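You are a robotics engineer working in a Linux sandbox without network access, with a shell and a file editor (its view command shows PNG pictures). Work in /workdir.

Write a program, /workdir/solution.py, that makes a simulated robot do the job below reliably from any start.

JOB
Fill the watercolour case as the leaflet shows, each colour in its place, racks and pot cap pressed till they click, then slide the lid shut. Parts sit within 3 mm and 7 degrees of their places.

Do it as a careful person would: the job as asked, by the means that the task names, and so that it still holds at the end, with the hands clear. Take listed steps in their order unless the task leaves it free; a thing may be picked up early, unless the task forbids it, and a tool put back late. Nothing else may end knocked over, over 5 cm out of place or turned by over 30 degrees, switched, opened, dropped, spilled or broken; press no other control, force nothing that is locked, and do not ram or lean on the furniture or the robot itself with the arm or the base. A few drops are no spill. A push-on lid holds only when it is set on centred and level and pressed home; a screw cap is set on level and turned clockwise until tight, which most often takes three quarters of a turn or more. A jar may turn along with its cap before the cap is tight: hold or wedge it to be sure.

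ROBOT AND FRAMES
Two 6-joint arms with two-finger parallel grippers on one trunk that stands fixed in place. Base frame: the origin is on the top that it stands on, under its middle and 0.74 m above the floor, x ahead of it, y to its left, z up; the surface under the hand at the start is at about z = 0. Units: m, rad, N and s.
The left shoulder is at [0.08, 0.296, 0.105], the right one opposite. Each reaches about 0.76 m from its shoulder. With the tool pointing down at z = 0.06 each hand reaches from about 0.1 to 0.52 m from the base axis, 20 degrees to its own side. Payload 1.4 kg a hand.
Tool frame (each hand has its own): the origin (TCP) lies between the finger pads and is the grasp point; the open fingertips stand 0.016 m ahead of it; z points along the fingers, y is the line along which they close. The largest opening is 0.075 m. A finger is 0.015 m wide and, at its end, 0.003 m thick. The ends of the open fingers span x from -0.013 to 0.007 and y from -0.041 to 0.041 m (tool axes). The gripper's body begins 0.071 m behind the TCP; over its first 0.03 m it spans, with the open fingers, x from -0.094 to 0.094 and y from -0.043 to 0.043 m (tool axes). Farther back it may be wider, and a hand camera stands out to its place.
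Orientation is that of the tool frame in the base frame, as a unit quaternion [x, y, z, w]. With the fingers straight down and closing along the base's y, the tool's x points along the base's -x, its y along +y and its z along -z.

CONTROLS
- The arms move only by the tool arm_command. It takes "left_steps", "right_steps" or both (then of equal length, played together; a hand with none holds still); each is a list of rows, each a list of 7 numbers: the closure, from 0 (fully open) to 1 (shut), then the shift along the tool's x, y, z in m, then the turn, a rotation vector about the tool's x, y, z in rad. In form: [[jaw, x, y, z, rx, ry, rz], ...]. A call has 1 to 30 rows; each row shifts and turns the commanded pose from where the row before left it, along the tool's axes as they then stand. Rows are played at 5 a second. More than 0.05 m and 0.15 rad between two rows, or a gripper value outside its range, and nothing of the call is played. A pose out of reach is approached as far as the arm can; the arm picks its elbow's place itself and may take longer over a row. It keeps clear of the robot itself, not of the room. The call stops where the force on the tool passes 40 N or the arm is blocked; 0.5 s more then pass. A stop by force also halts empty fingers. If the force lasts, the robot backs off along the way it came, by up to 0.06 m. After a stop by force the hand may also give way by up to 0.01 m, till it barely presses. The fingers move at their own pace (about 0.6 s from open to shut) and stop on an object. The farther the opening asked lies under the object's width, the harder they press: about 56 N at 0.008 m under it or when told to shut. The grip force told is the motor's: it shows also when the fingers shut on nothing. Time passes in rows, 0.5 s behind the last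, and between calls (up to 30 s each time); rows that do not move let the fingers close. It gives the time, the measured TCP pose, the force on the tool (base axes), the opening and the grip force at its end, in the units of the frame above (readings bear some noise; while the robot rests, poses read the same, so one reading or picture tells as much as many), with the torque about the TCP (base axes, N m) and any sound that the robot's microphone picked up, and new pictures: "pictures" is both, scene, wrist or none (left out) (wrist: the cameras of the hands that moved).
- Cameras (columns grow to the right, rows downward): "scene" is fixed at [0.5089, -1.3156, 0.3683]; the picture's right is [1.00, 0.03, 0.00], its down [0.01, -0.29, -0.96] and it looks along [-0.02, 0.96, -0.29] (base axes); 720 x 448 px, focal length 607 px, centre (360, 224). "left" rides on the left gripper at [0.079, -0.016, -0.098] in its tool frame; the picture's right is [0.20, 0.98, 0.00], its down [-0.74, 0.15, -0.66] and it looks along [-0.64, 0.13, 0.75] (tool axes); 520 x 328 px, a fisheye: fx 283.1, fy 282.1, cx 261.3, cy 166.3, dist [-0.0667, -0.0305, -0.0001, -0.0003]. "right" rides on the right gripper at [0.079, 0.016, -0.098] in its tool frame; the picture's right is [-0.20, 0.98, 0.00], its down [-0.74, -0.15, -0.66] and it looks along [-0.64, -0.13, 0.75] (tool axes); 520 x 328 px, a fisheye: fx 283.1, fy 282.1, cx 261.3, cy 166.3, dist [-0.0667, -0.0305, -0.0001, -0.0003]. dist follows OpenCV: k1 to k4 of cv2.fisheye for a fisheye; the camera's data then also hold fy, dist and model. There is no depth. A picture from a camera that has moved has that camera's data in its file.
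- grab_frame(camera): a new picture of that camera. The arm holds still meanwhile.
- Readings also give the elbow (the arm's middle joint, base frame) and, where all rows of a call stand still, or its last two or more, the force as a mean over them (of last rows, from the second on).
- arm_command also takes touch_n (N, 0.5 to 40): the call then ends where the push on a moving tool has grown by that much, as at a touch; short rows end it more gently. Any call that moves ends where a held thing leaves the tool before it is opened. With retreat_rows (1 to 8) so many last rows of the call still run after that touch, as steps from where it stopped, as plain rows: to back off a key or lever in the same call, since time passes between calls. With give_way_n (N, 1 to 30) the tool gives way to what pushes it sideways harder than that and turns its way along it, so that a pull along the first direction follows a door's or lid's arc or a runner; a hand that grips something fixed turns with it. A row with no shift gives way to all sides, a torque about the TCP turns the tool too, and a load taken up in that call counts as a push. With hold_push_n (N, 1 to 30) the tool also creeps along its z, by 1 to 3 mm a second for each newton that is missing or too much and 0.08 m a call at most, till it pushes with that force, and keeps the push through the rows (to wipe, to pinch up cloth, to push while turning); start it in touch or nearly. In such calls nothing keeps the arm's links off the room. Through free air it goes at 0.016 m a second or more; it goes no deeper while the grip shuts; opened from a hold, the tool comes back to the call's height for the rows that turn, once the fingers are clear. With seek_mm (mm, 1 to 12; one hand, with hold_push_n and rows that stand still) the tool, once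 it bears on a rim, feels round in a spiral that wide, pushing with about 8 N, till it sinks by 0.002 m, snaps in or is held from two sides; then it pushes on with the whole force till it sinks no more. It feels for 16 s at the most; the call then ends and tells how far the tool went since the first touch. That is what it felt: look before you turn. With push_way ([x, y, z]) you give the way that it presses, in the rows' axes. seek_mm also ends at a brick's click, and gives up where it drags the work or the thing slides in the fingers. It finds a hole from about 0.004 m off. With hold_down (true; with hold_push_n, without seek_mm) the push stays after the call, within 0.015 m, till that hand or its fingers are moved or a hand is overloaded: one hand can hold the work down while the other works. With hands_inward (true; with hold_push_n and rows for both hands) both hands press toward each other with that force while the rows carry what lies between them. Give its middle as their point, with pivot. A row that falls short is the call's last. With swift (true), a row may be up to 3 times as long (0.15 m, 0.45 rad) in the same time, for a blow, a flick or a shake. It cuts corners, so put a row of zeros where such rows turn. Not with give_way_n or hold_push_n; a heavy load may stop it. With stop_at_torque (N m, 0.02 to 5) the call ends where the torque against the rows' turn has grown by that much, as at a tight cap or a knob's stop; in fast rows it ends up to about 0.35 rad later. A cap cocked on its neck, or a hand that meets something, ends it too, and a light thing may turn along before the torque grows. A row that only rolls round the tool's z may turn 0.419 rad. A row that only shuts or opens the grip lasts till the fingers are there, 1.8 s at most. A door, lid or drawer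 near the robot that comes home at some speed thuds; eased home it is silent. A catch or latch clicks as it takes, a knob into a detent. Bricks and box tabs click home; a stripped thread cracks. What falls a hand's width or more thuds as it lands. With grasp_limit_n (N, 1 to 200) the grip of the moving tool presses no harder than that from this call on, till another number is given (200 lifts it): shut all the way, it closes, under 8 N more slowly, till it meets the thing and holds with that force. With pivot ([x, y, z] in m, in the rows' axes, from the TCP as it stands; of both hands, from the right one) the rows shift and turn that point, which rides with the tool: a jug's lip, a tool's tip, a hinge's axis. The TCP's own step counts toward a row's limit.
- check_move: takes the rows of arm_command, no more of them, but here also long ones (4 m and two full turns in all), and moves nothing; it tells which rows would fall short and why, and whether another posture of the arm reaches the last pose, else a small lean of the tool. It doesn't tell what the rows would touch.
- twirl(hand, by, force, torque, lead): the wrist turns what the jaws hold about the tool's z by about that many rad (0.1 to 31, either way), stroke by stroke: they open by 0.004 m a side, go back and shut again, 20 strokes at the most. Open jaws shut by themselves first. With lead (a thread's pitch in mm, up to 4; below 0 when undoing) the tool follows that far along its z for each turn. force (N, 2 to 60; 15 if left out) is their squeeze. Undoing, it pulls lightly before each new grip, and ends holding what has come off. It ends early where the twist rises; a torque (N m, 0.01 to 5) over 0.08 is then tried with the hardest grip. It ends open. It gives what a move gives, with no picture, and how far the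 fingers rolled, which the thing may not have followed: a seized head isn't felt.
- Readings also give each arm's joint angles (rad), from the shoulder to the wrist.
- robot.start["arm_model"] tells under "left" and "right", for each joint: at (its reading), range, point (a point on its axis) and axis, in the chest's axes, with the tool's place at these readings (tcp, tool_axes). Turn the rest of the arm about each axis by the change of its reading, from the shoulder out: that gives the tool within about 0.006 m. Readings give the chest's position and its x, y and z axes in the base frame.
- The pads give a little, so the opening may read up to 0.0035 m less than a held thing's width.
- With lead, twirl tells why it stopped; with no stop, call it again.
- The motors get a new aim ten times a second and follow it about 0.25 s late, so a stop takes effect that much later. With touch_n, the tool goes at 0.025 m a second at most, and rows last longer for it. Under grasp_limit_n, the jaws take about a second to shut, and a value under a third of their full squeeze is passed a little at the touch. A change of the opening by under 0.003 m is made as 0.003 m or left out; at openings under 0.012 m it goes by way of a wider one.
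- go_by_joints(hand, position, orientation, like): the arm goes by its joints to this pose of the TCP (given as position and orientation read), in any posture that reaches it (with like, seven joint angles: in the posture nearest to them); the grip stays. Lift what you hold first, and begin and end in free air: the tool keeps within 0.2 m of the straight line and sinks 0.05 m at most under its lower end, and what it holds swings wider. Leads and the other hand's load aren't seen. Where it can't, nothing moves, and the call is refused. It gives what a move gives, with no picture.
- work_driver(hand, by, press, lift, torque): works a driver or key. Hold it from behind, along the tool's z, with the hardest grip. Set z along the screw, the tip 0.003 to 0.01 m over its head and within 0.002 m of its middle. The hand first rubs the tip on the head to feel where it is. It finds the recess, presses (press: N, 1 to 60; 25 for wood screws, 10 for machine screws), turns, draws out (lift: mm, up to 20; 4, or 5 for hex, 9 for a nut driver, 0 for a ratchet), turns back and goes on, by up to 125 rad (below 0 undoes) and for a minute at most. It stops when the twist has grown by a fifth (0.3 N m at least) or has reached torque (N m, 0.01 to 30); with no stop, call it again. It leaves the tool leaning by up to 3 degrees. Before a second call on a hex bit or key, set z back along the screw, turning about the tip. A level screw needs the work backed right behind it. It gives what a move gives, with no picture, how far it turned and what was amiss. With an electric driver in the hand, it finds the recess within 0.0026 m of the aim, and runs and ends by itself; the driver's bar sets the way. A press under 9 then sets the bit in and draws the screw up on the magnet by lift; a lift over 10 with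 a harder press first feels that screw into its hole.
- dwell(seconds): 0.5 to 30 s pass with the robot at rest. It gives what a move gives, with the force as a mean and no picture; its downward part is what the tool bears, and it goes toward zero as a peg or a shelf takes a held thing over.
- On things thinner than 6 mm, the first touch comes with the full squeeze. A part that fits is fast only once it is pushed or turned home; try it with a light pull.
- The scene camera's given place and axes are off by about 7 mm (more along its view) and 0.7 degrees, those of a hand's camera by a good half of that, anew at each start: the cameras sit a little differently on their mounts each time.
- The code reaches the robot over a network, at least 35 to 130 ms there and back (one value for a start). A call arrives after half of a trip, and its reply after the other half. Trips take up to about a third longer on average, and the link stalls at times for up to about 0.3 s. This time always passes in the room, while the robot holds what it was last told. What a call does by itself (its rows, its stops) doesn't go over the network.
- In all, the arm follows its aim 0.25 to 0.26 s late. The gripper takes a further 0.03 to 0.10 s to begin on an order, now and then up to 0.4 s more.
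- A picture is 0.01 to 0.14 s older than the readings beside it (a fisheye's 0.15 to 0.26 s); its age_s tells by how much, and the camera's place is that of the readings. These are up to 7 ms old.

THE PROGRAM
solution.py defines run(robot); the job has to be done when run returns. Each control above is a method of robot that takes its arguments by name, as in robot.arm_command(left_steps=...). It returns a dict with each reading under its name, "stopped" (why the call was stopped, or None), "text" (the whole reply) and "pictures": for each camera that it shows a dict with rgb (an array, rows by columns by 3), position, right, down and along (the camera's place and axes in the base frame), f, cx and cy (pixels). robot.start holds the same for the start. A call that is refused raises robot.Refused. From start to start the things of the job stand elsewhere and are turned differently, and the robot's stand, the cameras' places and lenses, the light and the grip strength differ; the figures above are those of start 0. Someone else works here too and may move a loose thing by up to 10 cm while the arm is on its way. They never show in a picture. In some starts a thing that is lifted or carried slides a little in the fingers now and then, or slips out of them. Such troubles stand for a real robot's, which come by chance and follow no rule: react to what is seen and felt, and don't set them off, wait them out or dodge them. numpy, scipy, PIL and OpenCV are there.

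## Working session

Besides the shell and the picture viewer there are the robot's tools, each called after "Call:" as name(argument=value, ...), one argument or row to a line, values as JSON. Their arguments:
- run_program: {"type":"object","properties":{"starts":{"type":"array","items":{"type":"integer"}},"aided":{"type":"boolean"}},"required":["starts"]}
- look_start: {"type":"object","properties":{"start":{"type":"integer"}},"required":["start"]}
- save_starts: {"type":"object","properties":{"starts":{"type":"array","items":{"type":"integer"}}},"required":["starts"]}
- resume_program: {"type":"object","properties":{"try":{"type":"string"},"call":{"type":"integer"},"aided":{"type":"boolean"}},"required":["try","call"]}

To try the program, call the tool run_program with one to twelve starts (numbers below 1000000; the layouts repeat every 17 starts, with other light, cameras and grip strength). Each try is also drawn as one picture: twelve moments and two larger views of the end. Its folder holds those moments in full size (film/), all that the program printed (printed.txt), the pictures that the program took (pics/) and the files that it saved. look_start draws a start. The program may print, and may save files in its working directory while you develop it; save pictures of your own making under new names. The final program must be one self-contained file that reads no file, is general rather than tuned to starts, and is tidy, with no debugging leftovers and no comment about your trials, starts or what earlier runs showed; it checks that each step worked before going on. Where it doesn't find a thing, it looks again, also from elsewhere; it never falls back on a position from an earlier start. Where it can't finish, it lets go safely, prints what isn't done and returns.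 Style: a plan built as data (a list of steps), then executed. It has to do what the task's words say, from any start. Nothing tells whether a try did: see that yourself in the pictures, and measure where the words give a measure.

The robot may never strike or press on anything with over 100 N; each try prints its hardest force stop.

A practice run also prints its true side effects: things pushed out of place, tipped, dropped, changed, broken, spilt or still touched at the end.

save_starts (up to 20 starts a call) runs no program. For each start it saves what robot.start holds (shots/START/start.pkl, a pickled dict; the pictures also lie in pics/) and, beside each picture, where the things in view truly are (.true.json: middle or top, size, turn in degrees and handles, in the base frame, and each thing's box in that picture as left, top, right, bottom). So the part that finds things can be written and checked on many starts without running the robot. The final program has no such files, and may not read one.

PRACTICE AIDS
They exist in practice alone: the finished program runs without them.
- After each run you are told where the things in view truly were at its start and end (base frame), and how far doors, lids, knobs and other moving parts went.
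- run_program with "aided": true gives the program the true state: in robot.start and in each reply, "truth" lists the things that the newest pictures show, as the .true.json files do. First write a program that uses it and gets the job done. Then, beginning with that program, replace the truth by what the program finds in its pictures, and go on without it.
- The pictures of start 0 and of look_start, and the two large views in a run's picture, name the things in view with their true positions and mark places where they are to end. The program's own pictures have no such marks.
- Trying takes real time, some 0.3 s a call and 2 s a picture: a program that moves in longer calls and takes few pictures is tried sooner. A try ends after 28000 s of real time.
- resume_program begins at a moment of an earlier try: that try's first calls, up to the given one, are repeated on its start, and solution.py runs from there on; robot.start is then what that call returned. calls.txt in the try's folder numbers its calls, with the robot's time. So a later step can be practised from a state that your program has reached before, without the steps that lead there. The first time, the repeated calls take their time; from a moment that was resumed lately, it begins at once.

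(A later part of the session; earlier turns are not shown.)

View /workdir/pics/a.png

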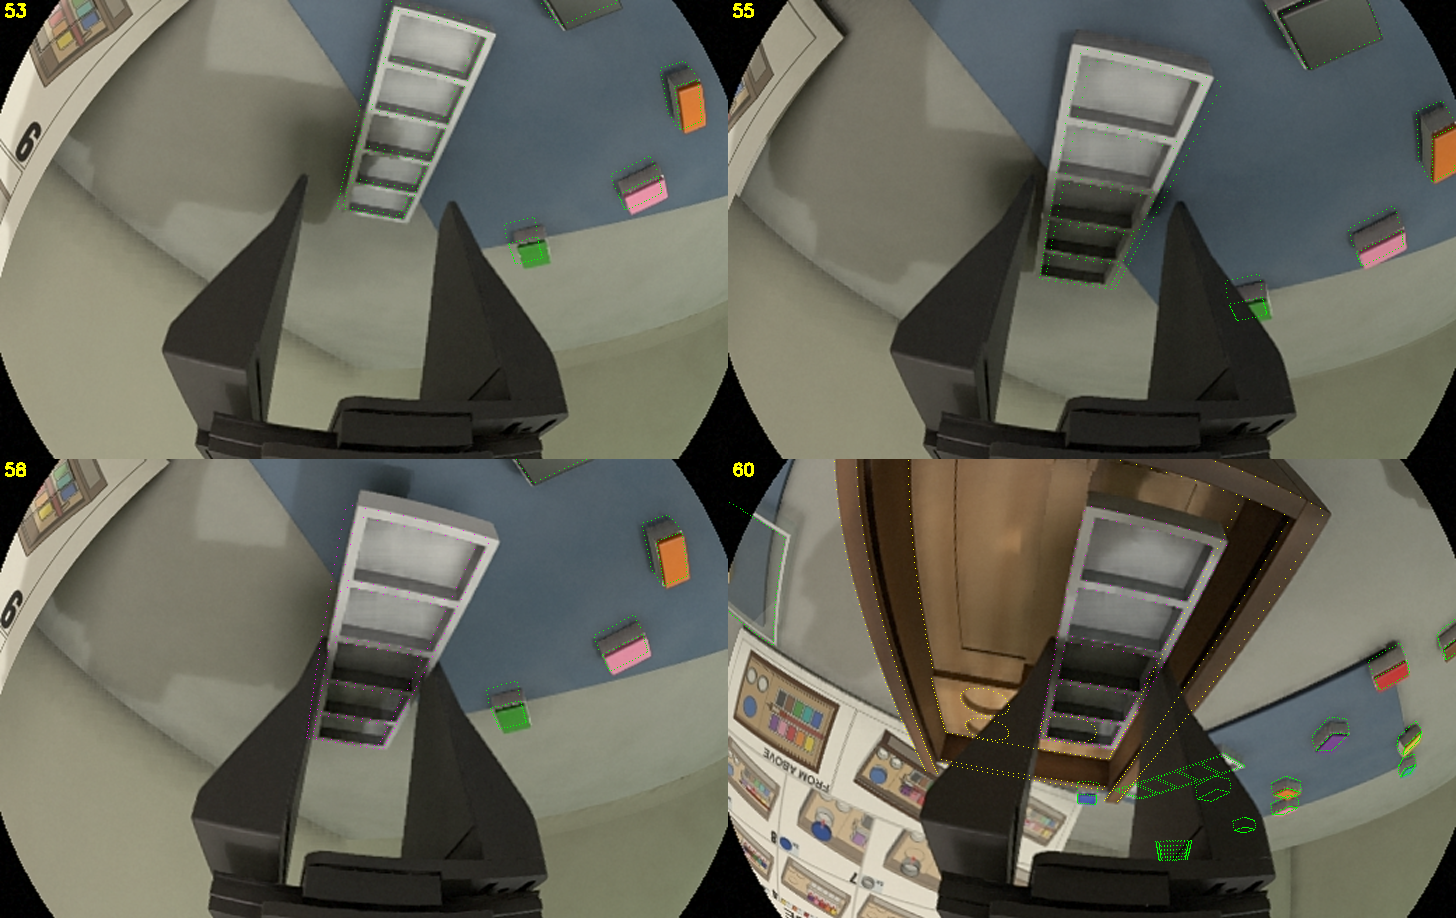

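```bash
cd /workdir && cat > x2.py <<'E'
RESUME = ('011', 'rack')
RUN_UP = 0.001 * np.array([11, 10, 10, 12, 12, 12])
def arrive(arm, T, lead_in=0.015, pace=0.02, rows=2):
    goal, before = inverse(arm.root, np.array([T, shift(z=lead_in) @ T]))
    step = goal - before
    way = np.where(np.abs(step) > 0.003, np.sign(step), np.sign(goal - arm.q))
    before = goal - way * np.maximum(np.abs(step), RUN_UP)
    back = np.where((before - arm.q) * way > 0, before, before)
    arm.follow([before] + list(np.linspace(before, goal, rows + 1)[1:]), pace, still=2)
def experiment(w):
    room = w.room; arm = w.busy; part = w.part
    rng = np.random.default_rng(1)
    def measure():
        view = room.look(arm); global QUIET; QUIET = True; w.spot_held(arm, view); case = w.spot_case(view); QUIET = False; return case
    case = measure()
    for k in range(12):
        want = shift(*rng.uniform(-.003, .003, 2), 0.008) @ w.end
        T = case @ want @ inv(arm.hold)
        if k % 3 == 0: arm.glide(T, still=2)
        else: arrive(arm, T, rows=k % 3 * 2 - 1)
        miss = between(T, arm.tool); dq = (arm.q - inverse(arm.root, T)) * 1000; way = arm.way
        c2 = measure()
        note(k % 3, 'read', miss, 'true', between(c2 @ want, part.T), dq.round(), way)
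        arm.glide(hover(T, 0.035), pace=0.02, still=2)
        case = measure()
E
./build.sh dev.py x2.py
```

```text
(no output)
```

Call:
resume_program(
  try="011_start9",
  call=60,
)

```text
start 9: the program ran to its end; ended at 155 s after 49 calls; force stops 0; side effects: paints rack0 is still touched; picture: runs/012_start9/film.png
truly, at the start (base frame, m): watercolour case middle [0.352, 0.247, 0.026], turned 31.0 degrees; paint pan middle [0.197, 0.564, 0.012], turned -104.0 degrees; paint pan middle [0.349, 0.553, 0.013], turned 13.0 degrees; paint pan middle [0.203, 0.408, 0.013], turned 91.0 degrees; paint pan middle [0.376, 0.617, 0.013], turned -70.0 degrees; paint pan middle [0.272, 0.468, 0.013], turned -49.0 degrees; paint pan middle [0.508, 0.417, 0.013], turned -50.0 degrees; paint pan middle [0.204, 0.655, 0.013], turned -19.0 degrees; paint pan middle [0.453, 0.657, 0.013], turned -177.0 degrees; paint pan middle [0.132, 0.432, 0.007], turned -85.0 degrees; paint pan middle [0.407, 0.492, 0.013], turned -74.0 degrees; mixing well middle [0.254, -0.013, 0.015], turned 78.0 degrees; mixing well middle [0.117, -0.051, 0.009], turned 151.0 degrees; rinsing pot middle [0.131, -0.177, 0.012], turned 52.0 degrees; travel brush middle [0.307, -0.071, 0.018], turned -90.0 degrees; sliding lid middle [0.433, -0.031, 0.025], turned 89.0 degrees
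truly, at the end (base frame, m): watercolour case middle [0.352, 0.247, 0.026], turned 31.0 degrees; paint pan middle [0.197, 0.564, 0.012], turned -104.0 degrees; paint pan middle [0.349, 0.553, 0.013], turned 13.0 degrees; paint pan middle [0.203, 0.408, 0.013], turned 91.0 degrees; paint pan middle [0.376, 0.617, 0.013], turned -70.0 degrees; paint pan middle [0.272, 0.468, 0.013], turned -49.0 degrees; paint pan middle [0.508, 0.417, 0.013], turned -50.0 degrees; paint pan middle [0.204, 0.655, 0.013], turned -19.0 degrees; paint pan middle [0.453, 0.657, 0.013], turned -177.0 degrees; paint pan middle [0.132, 0.432, 0.007], turned -85.0 degrees; paint pan middle [0.407, 0.492, 0.013], turned -74.0 degrees; mixing well middle [0.254, -0.013, 0.015], turned 78.0 degrees; mixing well middle [0.117, -0.051, 0.009], turned 151.0 degrees; rinsing pot middle [0.131, -0.177, 0.012], turned 52.0 degrees; travel brush middle [0.307, -0.071, 0.018], turned -90.0 degrees; sliding lid middle [0.433, -0.031, 0.025], turned 89.0 degrees
63 0 read [-0.8 -0.9 -1.7 | 0.0 0.6 -0.3] true [-1.0 -1.0 -1.0 | 0.4 0.9 -0.4] [-3000.0 10000.0 -2000.0 | 114.6 -114.6 -114.6] [1000.0 1000.0 1000.0 | -57.3 57.3 -57.3]
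67 1 read [-0.0 -0.5 0.3 | -0.0 0.5 0.0] true [1.1 -1.3 0.9 | 0.0 0.6 -0.1] [-1000.0 8000.0 -8000.0 | 515.7 -57.3 57.3] [1000.0 1000.0 1000.0 | -57.3 8.6 -57.3]
71 2 read [0.1 0.3 -0.4 | 0.1 0.5 -0.1] true [1.3 -0.4 0.1 | 0.1 0.5 -0.2] [2000.0 8000.0 -5000.0 | 229.2 -57.3 -229.2] [1000.0 1000.0 1000.0 | -57.3 1.6 -57.3]
75 0 read [-0.4 -0.7 -0.6 | 0.2 0.7 -0.2] true [0.8 -0.8 -0.0 | 0.5 0.7 -0.2] [-4000.0 12000.0 -8000.0 | 515.7 114.6 0.0] [1000.0 1000.0 1000.0 | -57.3 57.3 -57.3]
79 1 read [-1.5 0.3 -0.4 | 0.3 0.5 -0.3] true [-0.2 0.4 -0.2 | 0.4 0.5 -0.2] [-2000.0 4000.0 -2000.0 | 401.1 114.6 -229.2] [956.4 1000.0 1000.0 | -57.3 6.5 -57.3]
83 2 read [0.2 -0.6 -1.7 | 0.1 0.6 -0.3] true [1.4 -1.1 -1.3 | 0.2 0.6 -0.4] [-2000.0 13000.0 -4000.0 | 57.3 -0.0 -114.6] [1000.0 1000.0 1000.0 | -57.3 -8.5 -57.3]
87 0 read [-1.1 -0.2 -0.5 | 0.3 0.8 -0.3] true [-0.1 -0.9 0.1 | 0.4 0.8 -0.4] [-3000.0 10000.0 -7000.0 | 573.0 114.6 -114.6] [1000.0 1000.0 1000.0 | -57.3 -57.3 -57.3]
91 1 read [-4.1 -0.7 2.7 | -0.1 1.5 -0.1] true [-9.6 -9.3 9.1 | -4.0 3.2 -3.1] [-1000.0 5000.0 -17000.0 | 2119.9 -401.1 57.3] [1000.0 1000.0 1000.0 | -57.3 -57.3 -57.3]
95 2 read [-1.2 1.1 -2.4 | -0.1 0.7 0.3] true [0.1 1.4 -2.1 | 0.1 0.4 0.1] [7000.0 9000.0 1000.0 | 57.3 -343.8 -57.3] [-1000.0 -1000.0 1000.0 | -57.3 57.3 57.3]
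99 0 read [-1.6 0.3 -2.5 | 0.3 1.0 -0.1] true [-0.6 -0.5 -2.2 | 0.1 1.0 -0.3] [-1000.0 14000.0 -2000.0 | 343.8 -0.0 -57.3] [1000.0 1000.0 1000.0 | -57.3 -57.3 -57.3]
103 1 read [-1.0 -0.2 -2.2 | 0.4 0.8 -0.2] true [0.2 -1.0 -2.1 | 0.3 0.7 -0.2] [-4000.0 14000.0 -4000.0 | 286.5 171.9 57.3] [1000.0 1000.0 1000.0 | -57.3 -57.3 -57.3]
107 2 read [-1.4 -0.3 -1.3 | 0.3 0.7 -0.3] true [0.4 -0.3 -1.4 | 0.6 0.5 -0.5] [-4000.0 8000.0 -2000.0 | 343.8 57.3 -114.6] [1000.0 1000.0 1000.0 | -57.3 -19.3 -57.3]
```

```bash
cd /workdir && cat > t20.py <<'E'
from dbg2 import *
R=[]
for s in range(17):
    D=pickle.load(open(PATH[s],'rb'))
    for e in D['log']:
        if 'aim' in e: R.append((s,e['arm']=='left',*e['motor'],*e['way'],*(e['aim']-e['motor'])))
R=np.array(R);print(len(R));q,way,lag=R[:,2:8],R[:,8:14],R[:,14:]*1000
lv=levers(q)
for j in range(6):
    ok=np.abs(way[:,j])>.99
    l=lv[:,j-1] if 1<=j<=3 else 0*lv[:,0]
    A=np.c_[way[:,j],np.ones(len(R)),l,way[:,j]*np.abs(l)][ok];x=np.linalg.lstsq(A,lag[ok,j],rcond=None)[0]
    res=lag[ok,j]-A@x
    print(j,ok.sum(),x.round(1),'res',res.std().round(1),'by start',[round(np.mean((res*way[ok,j])[R[ok,0]==s]),1) for s in np.unique(R[:,0])],'bias',[round(np.mean((res)[R[ok,0]==s]),1) for s in np.unique(R[:,0])])
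E
python3 t20.py | sed 's/np.float64//g'; python3 vw.py 012 87 91 95 -s 2 -z 130 -c 3
```

```text
333
0 316 [3.9 0.3 0.  0. ] res 4.6 by start [(-1.2), (0.1), (-0.6), (-1.4), (-0.8), (1.8), (-0.5), (1.4), (2.6), (-0.2), (-2.9), (1.2), (-0.8), (-1.9), (1.9), (-0.6), (0.9)] bias [(-0.9), (1.7), (-1.8), (0.6), (-0.9), (1.7), (-0.7), (0.7), (-2.5), (-2.1), (-0.9), (0.0), (-0.2), (1.6), (1.3), (1.2), (1.4)]
1 323 [ 1.3  0.8 -7.6 39.1] res 11.4 by start [(4.1), (-10.6), (1.5), (0.5), (0.6), (-0.4), (-2.1), (-1.3), (3.7), (-1.9), (1.4), (-3.6), (3.7), (4.5), (2.3), (2.0), (-3.6)] bias [(2.9), (-10.2), (-1.5), (0.4), (2.8), (-0.4), (5.0), (6.8), (-1.5), (-4.1), (3.0), (-5.1), (-0.5), (0.4), (-2.5), (-0.2), (5.8)]
2 319 [ 36.5  10.8 -53.1 -90.9] res 12.8 by start [(3.0), (-0.4), (-1.2), (1.6), (-1.2), (-1.2), (-0.2), (0.1), (3.5), (-1.0), (-3.2), (-0.6), (6.3), (1.9), (-0.3), (-1.4), (-4.8)] bias [(-0.5), (3.6), (4.1), (-0.5), (-4.4), (2.1), (-6.6), (-5.3), (1.8), (3.6), (1.4), (4.3), (2.4), (-3.4), (4.4), (-0.9), (-8.0)]
3 318 [ 10.3   0.4  11.3 101.7] res 8.8 by start [(-4.3), (-0.2), (-1.4), (2.6), (-0.8), (3.4), (-0.2), (0.8), (-1.2), (-1.1), (1.1), (1.0), (-0.6), (-0.1), (1.5), (-1.4), (0.9)] bias [(-1.4), (-0.7), (-2.3), (0.9), (1.9), (-1.5), (1.4), (0.6), (0.4), (-3.3), (-1.5), (2.6), (-1.9), (1.0), (-0.7), (1.4), (2.6)]
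4 315 [10.3  0.3  0.   0. ] res 4.4 by start [(-1.4), (1.1), (0.4), (-2.2), (1.7), (0.0), (0.1), (-2.4), (-0.5), (1.1), (1.1), (-0.8), (-0.3), (0.2), (1.7), (0.4), (-0.0)] bias [(-0.3), (-0.4), (0.3), (0.7), (0.0), (0.5), (0.5), (0.4), (1.6), (-0.1), (-0.1), (-1.4), (-0.1), (-0.6), (-0.1), (-0.8), (0.3)]
5 315 [11.7  0.5  0.   0. ] res 6.5 by start [(2.9), (0.1), (-1.3), (-0.0), (2.4), (0.1), (-2.0), (-3.3), (1.7), (-1.3), (1.0), (-0.5), (2.7), (-1.3), (0.2), (-0.1), (1.2)] bias [(-1.5), (-2.3), (0.7), (-0.8), (1.5), (0.3), (1.3), (0.2), (-0.1), (1.4), (0.5), (1.0), (-0.3), (-1.3), (-0.8), (-0.5), (-0.1)]
[61, 63, 65, 67, 69, 71, 73, 75, 77, 79, 81, 83, 85, 87, 89, 91, 93, 95, 97, 99, 101, 103, 105, 107, 109]
```

View /workdir/pics/a.png

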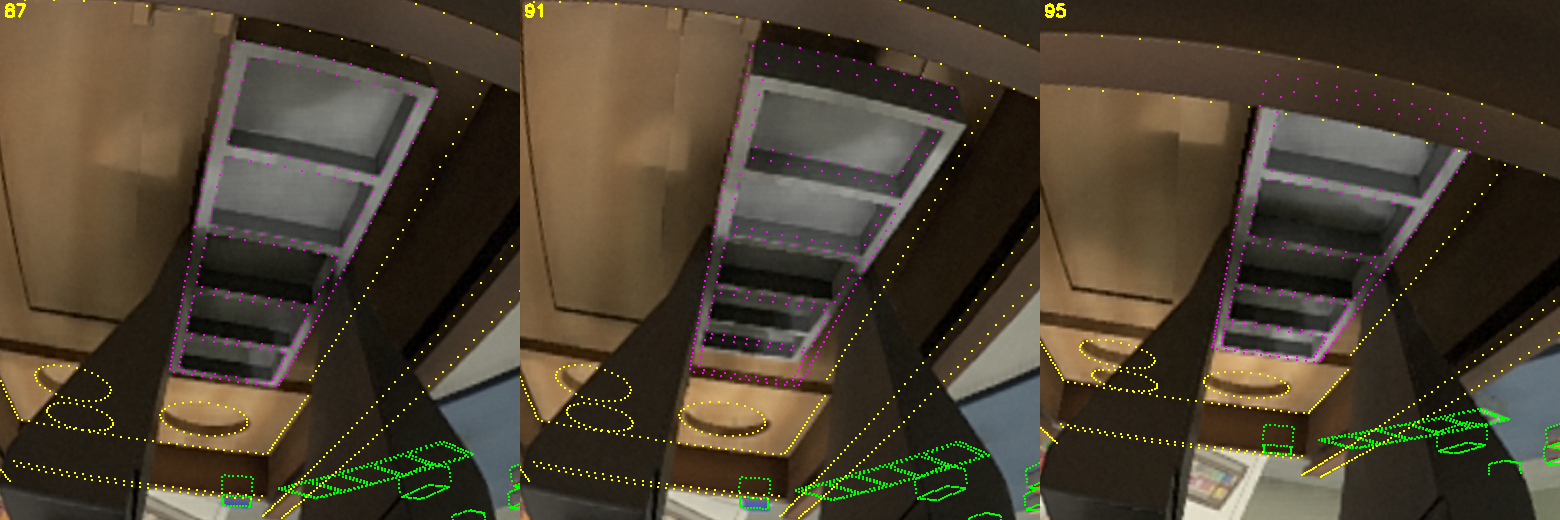

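```bash
cd /workdir && python3 - <<'E'
s=open('src/d_arm.py').read()
s=s.replace('''FRICTION = 0.001''','''STIFFNESS = np.array([80, 80, 80, 10, 10, 10])           # of the motors, in N m per rad
FRICTION = 0.001''')
s=s.replace('np.abs(self.aim - self.motor).max() > 0.25','np.abs(self.aim - self.motor).max() > 0.35')
s=s.replace('''    def grip(self''','''    def push(self, force, point=PAD, **options):
        """Aim the motors so that a point of the tool bears on what it touches with a force."""
        torques = jacobian(self.root, self.q, apply(self.tool, point))[:3].T @ force
        self.play([self.motor + torques / STIFFNESS + FRICTION * np.clip(torques / STIFFNESS / FRICTION, -1, 1)], **options)

    def grip(self''')
s=s.replace('''FULL_GAP = 0.075
''','''FULL_GAP = 0.075
PAD = np.array([0.00075, 0, 0.0125])    # the point of the pads that takes a part, in the tool frame
''')
open('src/d_arm.py','w').write(s)
s=open('src/j_grasps.py').read()
s=s.replace('''PAD = np.array([0.00075, 0, 0.0125])    # the point of the pads that takes a part, in the tool frame
''','')
open('src/j_grasps.py','w').write(s)
E
cat > x3.py <<'E'
RESUME = ('011', 'rack')
def experiment(w):
    room = w.room; arm = w.busy; part = w.part
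    seat = shift(*(MM * np.array((*RACK_SEATS[0], 11))))
    flip = inv(seat) @ w.end
    def measure(tag):
        view = room.look(arm); global QUIET; QUIET = True; w.spot_held(arm, view); case = w.spot_case(view); QUIET = False
        note(tag, between(np.eye(4), inv(case @ seat) @ part.T @ inv(flip)), 'F', arm.force, 'hold', between(np.eye(4), inv(h0) @ arm.hold), 'case', between(room.case.T, case))
        return case
    h0 = arm.hold
    case = measure('hover')
    s = np.array([1, -1, 0]); c = s * MM * np.array(RACK)
    lean = rot((5 * DEG * -s[1], 1.5 * DEG * s[0], 0))
    hold = arm.hold
    def tool(d, z, R=lean):
        return case @ seat @ pose(c + MM * (d * s + z * UP)) @ R @ pose(-c) @ flip @ inv(hold)
    arm.glide(tool(-2, 22), tool(-2, 8), still=2); measure('A')
    arm.glide(tool(-2, -1.5), still=2, pace=.006); measure('B')
    arm.glide(tool(5, -2), still=2, pace=.006); measure('C')
    arm.glide(tool(5, -2, np.eye(4)), still=2, pace=.006); measure('D')
    for F in (4, 8, 14, 20, 28):
        arm.push(-F * UP, pace=.01, still=2); measure('F%d' % F)
    arm.push(0 * UP, still=2); measure('rest')
    arm.grip(0.045); measure('open')
    arm.held = None
    arm.glide(hover(arm.tool), still=2); room.look(arm)
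E
./build.sh dev.py x3.py
```

```text
(no output)
```

Call:
resume_program(
  try="011_start9",
  call=60,
)

```text
start 9: the program ran to its end; ended at 128 s after 25 calls; force stops 0; side effects: none; picture: runs/013_start9/film.png
truly, at the start (base frame, m): watercolour case middle [0.352, 0.247, 0.026], turned 31.0 degrees; paint pan middle [0.197, 0.564, 0.012], turned -104.0 degrees; paint pan middle [0.349, 0.553, 0.013], turned 13.0 degrees; paint pan middle [0.203, 0.408, 0.013], turned 91.0 degrees; paint pan middle [0.376, 0.617, 0.013], turned -70.0 degrees; paint pan middle [0.272, 0.468, 0.013], turned -49.0 degrees; paint pan middle [0.508, 0.417, 0.013], turned -50.0 degrees; paint pan middle [0.204, 0.655, 0.013], turned -19.0 degrees; paint pan middle [0.453, 0.657, 0.013], turned -177.0 degrees; paint pan middle [0.132, 0.432, 0.007], turned -85.0 degrees; paint pan middle [0.407, 0.492, 0.013], turned -74.0 degrees; mixing well middle [0.254, -0.013, 0.015], turned 78.0 degrees; mixing well middle [0.117, -0.051, 0.009], turned 151.0 degrees; rinsing pot middle [0.131, -0.177, 0.012], turned 52.0 degrees; travel brush middle [0.307, -0.071, 0.018], turned -90.0 degrees; sliding lid middle [0.433, -0.031, 0.025], turned 89.0 degrees
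truly, at the end (base frame, m): watercolour case middle [0.352, 0.247, 0.026], turned 31.0 degrees; paint pan middle [0.197, 0.564, 0.012], turned -104.0 degrees; paint pan middle [0.349, 0.553, 0.013], turned 13.0 degrees; paint pan middle [0.203, 0.408, 0.013], turned 91.0 degrees; paint pan middle [0.376, 0.617, 0.013], turned -70.0 degrees; paint pan middle [0.272, 0.468, 0.013], turned -49.0 degrees; paint pan middle [0.508, 0.417, 0.013], turned -50.0 degrees; paint pan middle [0.204, 0.655, 0.013], turned -19.0 degrees; paint pan middle [0.453, 0.657, 0.013], turned -177.0 degrees; paint pan middle [0.132, 0.432, 0.007], turned -85.0 degrees; paint pan middle [0.407, 0.492, 0.013], turned -74.0 degrees; mixing well middle [0.254, -0.013, 0.015], turned 78.0 degrees; mixing well middle [0.117, -0.051, 0.009], turned 151.0 degrees; rinsing pot middle [0.131, -0.177, 0.012], turned 52.0 degrees; travel brush middle [0.307, -0.071, 0.018], turned -90.0 degrees; sliding lid middle [0.433, -0.031, 0.025], turned 89.0 degrees
61 hover [-6.5 -0.3 40.9 | -0.9 -0.1 0.3] F [2.6 0.5 1.1] hold [-0.0 0.0 0.0 | -0.0 -0.0 0.0] case [-1.9 0.5 1.1 | 0.4 0.6 -0.1]
63 A [-2.6 2.1 11.0 | 5.4 2.0 0.3] F [0.1 0.9 1. ] hold [-0.1 -0.1 0.0 | -0.1 0.1 -0.1] case [-1.8 0.1 0.5 | 0.2 0.4 -0.1]
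65 B [-2.7 2.9 3.4 | 6.0 2.1 -0.3] F [-0.2  0.7  2.6] hold [-0.0 -0.1 0.0 | -0.0 0.0 -0.1] case [-1.9 0.1 0.3 | 0.1 0.4 -0.1]
67 C [0.0 0.1 4.5 | 6.6 2.4 -0.5] F [-4.7  0.7  3.8] hold [-0.0 -0.1 0.0 | 0.0 -0.0 -0.0] case [-0.2 0.4 0.0 | 0.1 0.1 0.1]
69 D [-0.1 -0.3 1.3 | 1.4 1.0 -0.2] F [ 0.2 -1.3  4. ] hold [0.1 -0.0 -0.1 | -0.0 -0.1 -0.1] case [-1.2 0.9 0.9 | 0.2 0.2 -0.1]
71 F4 [-0.2 -0.2 1.2 | 1.3 1.0 -0.2] F [-1.1  0.1  4.6] hold [0.2 -0.0 -0.2 | -0.1 -0.1 -0.1] case [-1.8 1.0 0.1 | 0.3 0.3 -0.1]
73 F8 [-0.1 -0.2 0.3 | 1.4 0.7 -0.3] F [-2.9  0.7  9.7] hold [0.2 -0.0 -0.2 | -0.1 -0.5 -0.1] case [-2.5 1.1 -0.6 | 0.3 0.4 -0.1]
74   >> heard: snap
75 F14 [-0.3 -0.2 -0.5 | 1.0 0.3 -0.2] F [-3.2  1.9 17.2] hold [0.3 -0.1 -0.2 | -0.5 -1.1 -0.2] case [-3.0 0.5 -1.5 | 0.2 0.5 -0.2]
77 F20 [-0.3 -0.2 -0.5 | 0.9 0.3 -0.2] F [-0.9  2.4 22.1] hold [0.3 -0.1 -0.1 | -0.6 -1.1 -0.2] case [-4.0 0.6 -3.2 | 0.3 0.9 -0.2]
79 F28 [-7.0 3.9 -4.7 | 0.8 0.8 -0.4] F [-1.5  1.9 28.8] hold [0.3 -0.1 -0.1 | -0.7 -1.2 -0.2] case [0.7 1.1 -2.4 | 0.6 1.1 -0.1]
80   >> heard: pop
81 rest [-0.3 -0.2 -0.5 | 0.7 0.1 -0.2] F [-1.5  1.2  8.4] hold [0.4 -0.1 -0.2 | -0.7 -1.3 -0.2] case [-1.3 -0.5 -0.1 | 0.1 0.2 -0.3]
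82   >> heard: snap
83 open [-0.3 -0.1 -0.9 | 0.3 -0.1 -0.1] F [-0.3 -0.2  4.5] hold [0.5 -3.1 -1.0 | -1.8 -1.5 -0.1] case [-1.4 -1.7 -0.3 | -0.2 0.2 -0.3]
```

View /workdir/runs/013_start9/film.png

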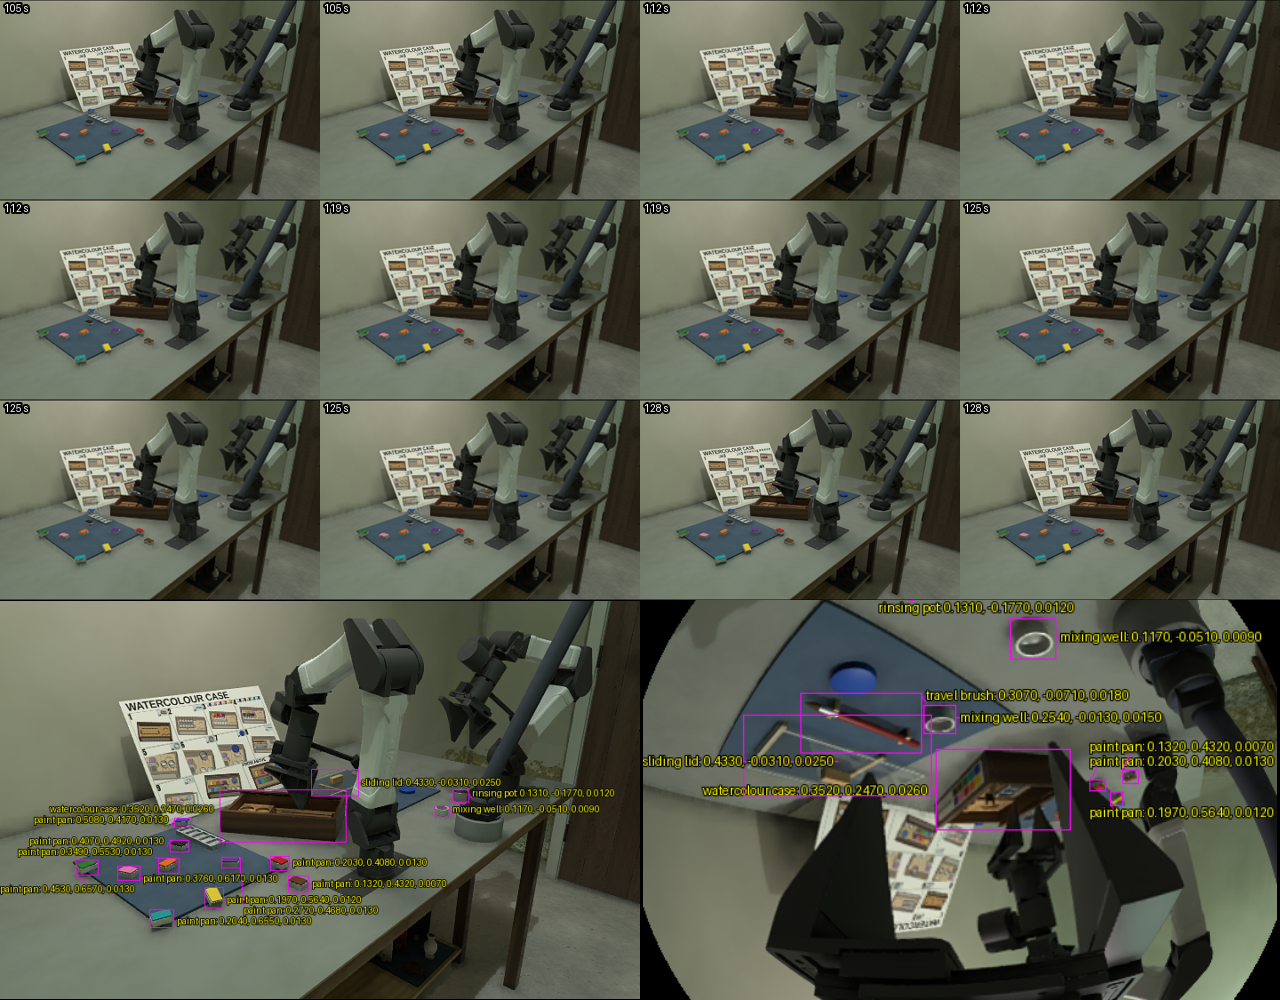

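```bash
cd /workdir && python3 - <<'E'
import pickle
L=pickle.load(open('runs/013_start9/log.pkl','rb'))['log']
for c,n,k,r in L:
    if c in(74,80): print({a:b for a,b in r.items() if not a.startswith(('left','right','chest','text'))})
E
cat runs/013_start9/printed.txt | tail -3; ls runs/013_start9 runs/013_start9/pics | head -30; cat runs/013_start9/calls.txt | tail -5
```

```text
{'stopped': None, 'clock': 118.8, 'heard': 'snap'}
{'stopped': None, 'clock': 123.7, 'heard': 'pop'}
81 rest [-0.3 -0.2 -0.5 | 0.7 0.1 -0.2] F [-1.5  1.2  8.4] hold [0.4 -0.1 -0.2 | -0.7 -1.3 -0.2] case [-1.3 -0.5 -0.1 | 0.1 0.2 -0.3]
82   >> heard: snap
83 open [-0.3 -0.1 -0.9 | 0.3 -0.1 -0.1] F [-0.3 -0.2  4.5] hold [0.5 -3.1 -1.0 | -1.8 -1.5 -0.1] case [-1.4 -1.7 -0.3 | -0.2 0.2 -0.3]
runs/013_start9:
calls.txt
film
film.png
log.pkl
notes.txt
pics
printed.txt
solution.py

runs/013_start9/pics:
076_left.json
076_left.png
077_left.json
077_left.png
079_left.json
079_left.png
081_left.json
081_left.png
084_left.json
084_left.png
086_left.json
086_left.png
088_left.json
088_left.png
090_left.json
090_left.png
093_left.json
093_left.png
095_left.json
81 123.8 s grab_frame
82 125.1 s arm_command
83 125.2 s grab_frame
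84 127.5 s arm_command
85 127.7 s grab_frame
```

```bash
cd /workdir
python3 - <<'E'
s=open('src/k_worker.py').read()
head,rest=s.split('    def go(self')
head=head.replace('''

class Worker:''','''TIP = MM * np.array([[-6, 0, 16], [7, 0, 16]])


@dataclass
class Step:
    name: str
    kind: Kind
    seat: tuple             # in the case, in mm
    rim: float = 0.0        # how far over the seat the edge lies that the part has to pass, in mm
    colour: str = None
    click: tuple = None     # where on the part to press it home, in mm

    @property
    def T(self):
        return pose(MM * np.array(self.seat))


def entries(step):
    """The ways to lead a part into its seat with one corner first, each as a list of poses in the case."""
    kind, rim = step.kind, step.rim
    if kind is BRUSH_KIND:
        return [step.T @ shift(MM * np.array([4, 2, 0]), 0, MM * np.array([25, 6, -2]))]
    ways = []
    for angle in np.arange(8) * np.pi / 4 if kind.round else np.arange(1, 8, 2) * np.pi / 4:
        side = np.array([np.cos(angle), np.sin(angle), 0])
        corner = kind.half * (side if kind.round else np.round(side))
        drop = np.cross(UP, corner / kind.half ** 2) * (0.002 if kind.round else 0.0014)
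        along = side * (-1 if kind is CAP_KIND else 1)
        stations = ((-5, rim + 25, 1), (-3, rim + 6, 1), (-3, rim - 3.5, 1), (6, rim - 4.5, 1), (6, max(rim - 8, -2), 0))
        ways.append(np.array([step.T @ pose(corner + MM * (a * along + z * UP)) @ rot(lean * drop) @ pose(-corner)
                              for a, z, lean in stations]))
    return ways


class Worker:''')
open('src/k_worker.py','w').write(head+'''    def go(self, arm, tool):
        """Travel to a pose of the tool and take a picture there."""
        self.use(arm)
        self.room.travel(arm, inverse(arm.root, tool), still=2)
        return self.room.look(arm)

    def spot(self, part, view, reaches=(14, 9, 6, 4, 2.5)):
        """Fit a part that should lie at rest in a picture."""
        hide([view], [apply(other.T, other.kind.corners) for other in self.room.parts
                      if other is not part and other.seat is not None and other.kind is PAN_KIND])
        seen = examine(part.kind, part.T, [view], (0.004, 0.004, 0.0015, 0.02, 0.02, 0.05), reaches)
        note("spot", part.kind.name, part.colour, "score %.2f" % seen.score, between(part.T, seen.T))
        if seen.score < 0.4:
            raise Trouble(f"the {part.kind.name} is not where it was")
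        part.T = seen.T

    def spot_held(self, arm, view):
        kind, T, turn = arm.held.kind, view.tool @ arm.hold, both_parts(view.tool)
        found = fit(view, kind.wire, T, turn @ IN_HAND_DOUBT @ turn.T, (12, 8, 5, 3, 2), paint_at(view, kind, T),
                    hidden=lambda points, eye: behind(*(apply(inv(self.room.case.T), p) for p in (points, eye)), CASE_WALLS[:4]))
        note("held score %.2f n %d" % (found.score, found.count), between(arm.hold, inv(view.tool) @ found.T))
        arm.hold, arm.held.T = inv(view.tool) @ found.T, found.T

    def spot_case(self, view):
        """The case's pose as a picture has it."""
        room = self.room
        blocked = view.blocked | view.cover([apply(part.T, part.kind.corners) for part in room.parts])
        found = fit(view, case_wire, room.case.T, (0.004, 0.004, 0.003, 0.015, 0.015, 0.03), (14, 8, 5, 3, 2), blocked=blocked)
        note("case score %.2f n %d" % (found.score, found.count), between(room.case.T, found.T))
        if found.score < 0.5:
            raise Trouble("the case is not where it was")
        room.case.T = level(found.T)
        for part in room.parts:
            if part.seat is not None:
                part.T = room.case.T @ part.seat
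        return found.T

    def take(self, part, move):
        arm, grasp = move.arm, move.grasp
        arm.opening, part.T, allowance = grasp.width + SPARE, move.start, np.zeros(6)
        self.spot(part, self.go(arm, hover(part.T @ grasp.T)))
        for _ in range(3):
            wanted = part.T @ grasp.T
            arm.glide(hover(wanted, 0.012), nudge(wanted, allowance), still=2)
            allowance[:3] += between(arm.tool, wanted)[:3]
            self.spot(part, self.room.look(arm), (6, 4, 2.5))
            miss = inv(part.T @ grasp.T) @ arm.tool
            note("miss", between(np.eye(4), miss))
            if np.all(np.abs(apply(miss, PAD) - PAD) < (0.0025, 0.004, 0.0015)):
                break
        arm.grip(0, grasp_limit_n=GRIP_FORCES[part.kind.name])
        note("gap %.1f" % (arm.gap / MM), arm.reply[arm.name + "_grip_force"])
        if not -0.005 < arm.gap - grasp.width < 0.003:
            raise Trouble(f"the {part.kind.name} was not gripped")
        arm.held, arm.hold = part, inv(pose((apply(miss, PAD) - PAD) * (1, 0, 1))) @ inv(grasp.T)
        arm.glide(hover(arm.tool), pace=0.02)

    def release(self, arm, opening):
        """Let go and draw back; a picture from there."""
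        arm.held.T, arm.held = arm.tool @ arm.hold, None
        arm.grip(opening)
        arm.glide(hover(arm.tool), still=2)
        return self.room.look(arm)

    def put(self, part, move):
        arm = move.arm
        self.spot_held(arm, self.go(arm, hover(move.end @ inv(arm.hold))))
        wanted = move.end @ inv(arm.hold)
        arm.glide(hover(wanted, 0.012), shift(z=-0.002) @ wanted, pace=0.008)
        note("put", between(wanted, arm.tool))
        view = self.release(arm, move.grasp.width + SPARE)
        part.T = level(part.T @ inv(move.end) @ level(move.end)) @ inv(level(move.end)) @ move.end
        self.spot(part, view)

    def insert(self, part, move, step):
        arm, room = move.arm, self.room
        equal = inv(room.case.T @ step.T) @ move.end
        view = self.go(arm, hover(move.end @ inv(arm.hold)))
        for _ in range(4):
            self.spot_held(arm, view)
            case = self.spot_case(view)
            ways = case @ np.array(entries(step)) @ equal @ inv(arm.hold)
            load = np.c_[apply(arm.hold, part.kind.rim), np.zeros(len(part.kind.rim))]
            boxes = [box for box in room.boxes([part]) if (box[0][2, 3] + MM * box[2][2]) > MM * (step.seat[2] + step.rim + 1.5)]
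            q = inverse(arm.root, ways)
            gaps = np.minimum(room.clearance(arm, q[:, :3], arm.gap, load, boxes).min(1), room.clearance(arm, q, arm.gap, None, boxes).min(1))
            note("ways", (np.nan_to_num(gaps, nan=-1) / MM).round(1).tolist())
            way = ways[np.nan_to_num(gaps, nan=-1).argmax()]
            arm.glide(*way[:2], still=0)
            arm.glide(*way[2:], pace=0.006, still=2)
            view = room.look(arm)
            self.spot_held(arm, view)
            off = between(np.eye(4), inv(self.spot_case(view) @ step.T) @ part.T @ inv(equal))
            note("OFF", off, arm.force)
            if norm(off[:2]) < 0.002 and off[2] < MM * (step.rim - 0.5):
                break
            arm.glide(hover(arm.tool), still=2)
            view = room.look(arm)
        else:
            raise Trouble(f"the {step.name} would not go in")
        view = self.release(arm, move.grasp.width + 0.006)
        case = self.spot_case(view)
        part.T = case @ step.T @ equal
        self.spot(part, view, (6, 4, 2.5))
        note("SEATED", between(np.eye(4), inv(case @ step.T) @ part.T @ inv(equal)))
        part.seat = step.T @ equal
        if step.click:
            self.press(arm, apply(case @ step.T, MM * np.array(step.click)))

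    def press(self, arm, point):
        """Press on a point with the shut fingers till it clicks."""
        arm.grip(0)
        tips = apply(arm.tool, TIP)
        lowest = np.average(tips, 0, np.exp((tips[:, 2].min() - tips[:, 2]) / 0.002))
        touch = pose(point - lowest) @ arm.tool
        arm.glide(hover(touch, 0.012), shift(z=-0.001) @ touch)
        heard = []
        for force in (6, 12, 17, 22, 28):
            arm.push(-force * UP, pace=0.01, still=2)
            note("press", force, between(touch, arm.tool), arm.force)
            heard.append(arm.reply.get("heard"))
            if "snap" in heard:
                break
        arm.glide(hover(touch), still=2)

    def install(self, step):
        room = self.room
        part = min((part for part in room.parts if part.kind is step.kind and part.seat is None and part.colour == step.colour),
                   key=lambda part: norm(part.middle - apply(room.case.T, step.T[:3, 3])))
        while part.seat is None:
            beneath = [other for other in room.parts if other.seat is not None and other.kind in (RACK_KIND, POT_KIND)
                       and norm((other.seat - step.T)[:2, 3]) < other.kind.half.max()]
            move = first_move(room, self.hands, part, room.case.T @ step.T, beneath)
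            if move is None:
                raise Trouble(f"the {step.name} is out of reach")
            note("==", step.name, move.arm.name, move.last)
            self.take(part, move)
            if move.last:
                self.insert(part, move, step)
            else:
                self.put(part, move)
''')
open('src/l_plan.py','w').write('''

# ---------------------------------------------------------------- the job, in the leaflet's order

PLAN = [
    *(Step("rack", RACK_KIND, (*seat, 10.5), 2.5, click=(CELL_PITCH / 2, 0, RACK[2])) for seat in RACK_SEATS),
    *(Step(colour + " pan", PAN_KIND, (RACK_SEATS[k // 5][0] + CELL_PITCH * (k % 5 - 2), RACK_SEATS[k // 5][1], 12.5), 8, colour)
      for k, colour in enumerate(PAINTS)),
    *(Step("well", WELL_KIND, (*seat, 15.4), 3) for seat in WELL_SEATS),
    Step("pot", POT_KIND, (*POT_SEAT, 15.4), 3),
    Step("cap", CAP_KIND, (*POT_SEAT, 32), 7.4, click=(0, 0, CAP[1])),
    Step("brush", BRUSH_KIND, (-38, 0, 27), 4),
]
''')
s=open('src/f_parts.py').read()
s=s.replace('''        self.rests = [''','''        self.rim = self.surface[(self.surface[:, 2] == low[2])][::7]
        self.rim = ring(high[0] / MM, 0, ANY)[:, :3] if self.round else self.corners
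        self.rests = [''').replace('''        self.rim = self.surface[(self.surface[:, 2] == low[2])][::7]
''','')
open('src/f_parts.py','w').write(s)
s=open('src/j_grasps.py').read()
s=s.replace('swung((0, 0, 7), (5, 9, 3), 30','swung((0, 0, 7), (5, 9, 2), 30').replace('swung((0, 0, 7), (5, 9, 3), 20','swung((0, 0, 7), (5, 9, 2), 20')
open('src/j_grasps.py','w').write(s)
E
cat > x4.py <<'E'
RESUME = None
def experiment(w):
    global QUIET
    QUIET = True
    w.survey(); w.use(w.hands[0])
    for k, step in enumerate(PLAN):
        checkpoint(w, 's%d' % k)
        w.install(step)
    checkpoint(w, 'full')
E
./build.sh dev.py x4.py; python3 -c "
import solution as S
print(S.entries(S.PLAN[0])[0].round(3)[1])"
```

```text
[[ 1.  -0.   0.  -0. ]
 [-0.   1.   0.1  0. ]
 [-0.  -0.1  1.   0. ]
 [ 0.   0.   0.   1. ]]
```

Call:
run_program(
  starts=[9],
)

```text
start 9: the program ran to its end; ended at 176 s after 105 calls; force stops 0; side effects: paints rack0 is still touched; picture: runs/014_start9/film.png
truly, at the start (base frame, m): watercolour case middle [0.352, 0.247, 0.026], turned 31.0 degrees; paint pan middle [0.197, 0.564, 0.012], turned -104.0 degrees; paint pan middle [0.349, 0.553, 0.013], turned 13.0 degrees; paint pan middle [0.203, 0.408, 0.013], turned 91.0 degrees; paint pan middle [0.376, 0.617, 0.013], turned -70.0 degrees; paint pan middle [0.272, 0.468, 0.013], turned -49.0 degrees; paint pan middle [0.508, 0.417, 0.013], turned -50.0 degrees; paint pan middle [0.204, 0.655, 0.013], turned -19.0 degrees; paint pan middle [0.453, 0.657, 0.013], turned -177.0 degrees; paint pan middle [0.132, 0.432, 0.007], turned -85.0 degrees; paint pan middle [0.407, 0.492, 0.013], turned -74.0 degrees; mixing well middle [0.254, -0.013, 0.015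], turned 78.0 degrees; mixing well middle [0.117, -0.051, 0.009], turned 151.0 degrees; rinsing pot middle [0.131, -0.177, 0.012], turned 52.0 degrees; travel brush middle [0.307, -0.071, 0.018], turned -90.0 degrees; sliding lid middle [0.433, -0.031, 0.025], turned 89.0 degrees
truly, at the end (base frame, m): watercolour case middle [0.352, 0.247, 0.026], turned 31.0 degrees; paint pan middle [0.195, 0.564, 0.012], turned -103.0 degrees; paint pan middle [0.347, 0.553, 0.013], turned 13.0 degrees; paint pan middle [0.201, 0.408, 0.013], turned 91.0 degrees; paint pan middle [0.374, 0.617, 0.013], turned -70.0 degrees; paint pan middle [0.27, 0.468, 0.013], turned -49.0 degrees; paint pan middle [0.507, 0.417, 0.013], turned -50.0 degrees; paint pan middle [0.203, 0.655, 0.013], turned -19.0 degrees; paint pan middle [0.451, 0.657, 0.013], turned -177.0 degrees; paint pan middle [0.132, 0.432, 0.007], turned -85.0 degrees; paint pan middle [0.405, 0.492, 0.013], turned -74.0 degrees; mixing well middle [0.254, -0.013, 0.015], turned 78.0 degrees; mixing well middle [0.117, -0.051, 0.009], turned 151.0 degrees; rinsing pot middle [0.131, -0.177, 0.012], turned 52.0 degrees; travel brush middle [0.307, -0.071, 0.018], turned -90.0 degrees; sliding lid middle [0.433, -0.031, 0.025], turned 89.0 degrees
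Traceback (most recent call last):
  File "solution.py", line 1907, in run
    experiment(w)
    ~~~~~~~~~~^^^
  File "solution.py", line 1921, in experiment
    w.install(step)
    ~~~~~~~~~^^^^^^
  File "solution.py", line 1833, in install
    self.insert(part, move, step)
    ~~~~~~~~~~~^^^^^^^^^^^^^^^^^^
  File "solution.py", line 1794, in insert
    raise Trouble(f"the {step.name} would not go in")
<run_path>.Trouble: the rack would not go in
Traceback (most recent call last):
  File "solution.py", line 1907, in run
    experiment(w)
    ~~~~~~~~~~^^^
  File "solution.py", line 1921, in experiment
    w.install(step)
    ~~~~~~~~~^^^^^^
  File "solution.py", line 1833, in install
    self.insert(part, move, step)
    ~~~~~~~~~~~^^^^^^^^^^^^^^^^^^
  File "solution.py", line 1794, in insert
    raise Trouble(f"the {step.name} would not go in")
<run_path>.Trouble: the rack would not go in
```

```bash
cd /workdir && sed -i 's/traceback.print_exc(limit=-4); print(traceback.format_exc(limit=-4)\[-900:\])/print(" | ".join(l.strip() for l in traceback.format_exc(limit=-4).split("\\n")[1:] if "~" not in l and "^" not in l)[-600:])/' dev.py; cat runs/014_start9/notes.txt; python3 vw.py 014 2>&1 | head -1
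```

```text
51 CHECKPOINT s0
51 == rack left True
53 spot rack None score 0.93 [-1.9 -0.2 0.6 | 0.2 -0.1 0.4]
55 spot rack None score 0.90 [1.0 -0.1 -0.0 | 0.3 -0.1 -0.3]
55 miss [0.4 0.8 -2.5 | 0.2 -0.2 -0.5]
57 spot rack None score 0.88 [0.2 -0.7 -0.3 | -0.1 -0.1 0.1]
57 miss [1.4 1.1 2.6 | 0.0 -0.1 0.2]
59 spot rack None score 0.90 [0.6 0.7 -0.4 | -0.0 -0.1 -0.1]
59 miss [0.7 0.2 -1.5 | -0.3 0.0 -0.4]
60 gap 36.2 34.9
63 held score 0.82 n 201 [0.8 0.1 -0.2 | 0.3 0.3 0.4]
63 case score 0.88 n 297 [-2.3 1.3 -0.0 | 0.2 0.4 -0.0]
63 ways [1.8, 1.5, 2.1, 2.3]
66 held score 0.82 n 200 [-0.2 0.1 0.2 | 0.2 -0.9 0.0]
66 case score 0.90 n 197 [0.2 -0.0 0.8 | 0.3 0.3 -0.0]
66 OFF [0.0 -0.4 0.7 | 0.3 0.0 -0.1] [ 1.  -0.8  4. ]
69 case score 0.85 n 306 [0.1 -0.4 1.1 | 0.2 0.3 -0.1]
69 spot rack None score 0.87 [0.1 -0.3 0.8 | 0.1 -0.0 0.1]
69 SEATED [-0.1 -0.3 0.8 | 0.1 -0.1 0.1]
72 press 6 [-2.5 1.2 0.6 | -0.1 0.5 -0.2] [ 1.6 -0.5  8.5]
73 press 12 [-2.5 1.2 -0.8 | -0.1 0.6 -0.2] [-1.  -0.9 13. ]
74   >> heard: snap
74 press 17 [-2.7 1.5 -1.9 | 0.0 0.6 -0.2] [ 0.7  0.5 19.9]
75 CHECKPOINT s1
75 == rack left True
77 spot rack None score 0.86 [2.1 -1.9 1.2 | 0.3 0.1 -0.3]
79 spot rack None score 0.78 [-2.1 1.5 -0.3 | -0.1 0.1 0.3]
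79 miss [-2.0 -2.0 -4.9 | 0.4 -0.6 0.1]
81 spot rack None score 0.73 [-0.0 0.3 0.2 | -0.0 -0.1 0.1]
81 miss [1.4 -1.5 1.1 | 0.0 -0.2 0.3]
82 gap 36.2 34.7
85 held score 0.72 n 194 [2.1 0.0 -0.5 | 0.2 0.8 0.2]
85 case score 0.75 n 332 [0.1 -0.2 1.3 | -0.6 -0.0 0.1]
85 ways [2.3, 2.0, 1.5, 1.8]
88 held score 0.76 n 194 [0.3 0.2 -0.7 | -0.7 4.3 -0.0]
88 case score 0.73 n 289 [-0.2 0.9 -0.4 | 0.3 0.6 0.3]
88 OFF [-0.0 -1.1 6.6 | -1.8 4.7 -0.6] [-4.5  0.2  4.2]
90 held score 0.70 n 194 [0.0 -0.1 -0.1 | 0.1 -0.0 -0.0]
90 case score 0.76 n 319 [2.2 -2.0 1.7 | -1.1 -0.4 -0.3]
90 ways [2.2, 1.9, 1.5, 1.8]
93 held score 0.75 n 181 [-0.1 0.0 0.1 | -0.1 -0.1 0.1]
93 case score 0.74 n 285 [-2.1 1.2 -0.2 | 0.2 0.5 0.0]
93 OFF [-0.0 0.2 3.7 | -2.5 1.1 -0.4] [-2.3  1.1  2.8]
95 held score 0.75 n 195 [0.0 -0.0 0.0 | 0.1 0.1 -0.1]
95 case score 0.76 n 309 [1.8 -1.3 2.3 | -1.8 -0.9 -0.2]
95 ways [2.1, 1.8, 1.6, 1.8]
98 held score 0.72 n 191 [0.6 0.1 -0.9 | -0.5 5.7 0.2]
98 case score 0.70 n 307 [-1.3 2.2 -0.1 | 0.2 0.5 0.4]
98 OFF [-0.4 -2.9 7.3 | -3.5 5.9 -1.3] [-4.4  0.7  4.2]
100 held score 0.73 n 189 [-0.1 -0.1 0.1 | 0.0 -0.1 0.1]
100 case score 0.74 n 334 [1.4 -1.6 1.6 | -1.1 -0.5 -0.4]
100 ways [2.2, 2.0, 1.6, 1.8]
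103 held score 0.74 n 162 [0.1 0.2 -0.5 | -0.1 3.3 -0.2]
103 case score 0.71 n 284 [-1.0 1.8 -0.0 | 0.1 0.5 0.5]
103 OFF [-0.2 -2.8 4.8 | -3.3 3.6 -1.2] [-5.7  0.   4.2]
[53, 55, 57, 59, 63, 66, 69, 77, 79, 81, 85, 88, 90, 93, 95, 98, 100, 103, 105]
```

```bash
cd /workdir && python3 vw.py 014 85 88 93 98 -s 1.5 -c 2
```

```text
[53, 55, 57, 59, 63, 66, 69, 77, 79, 81, 85, 88, 90, 93, 95, 98, 100, 103, 105]
```

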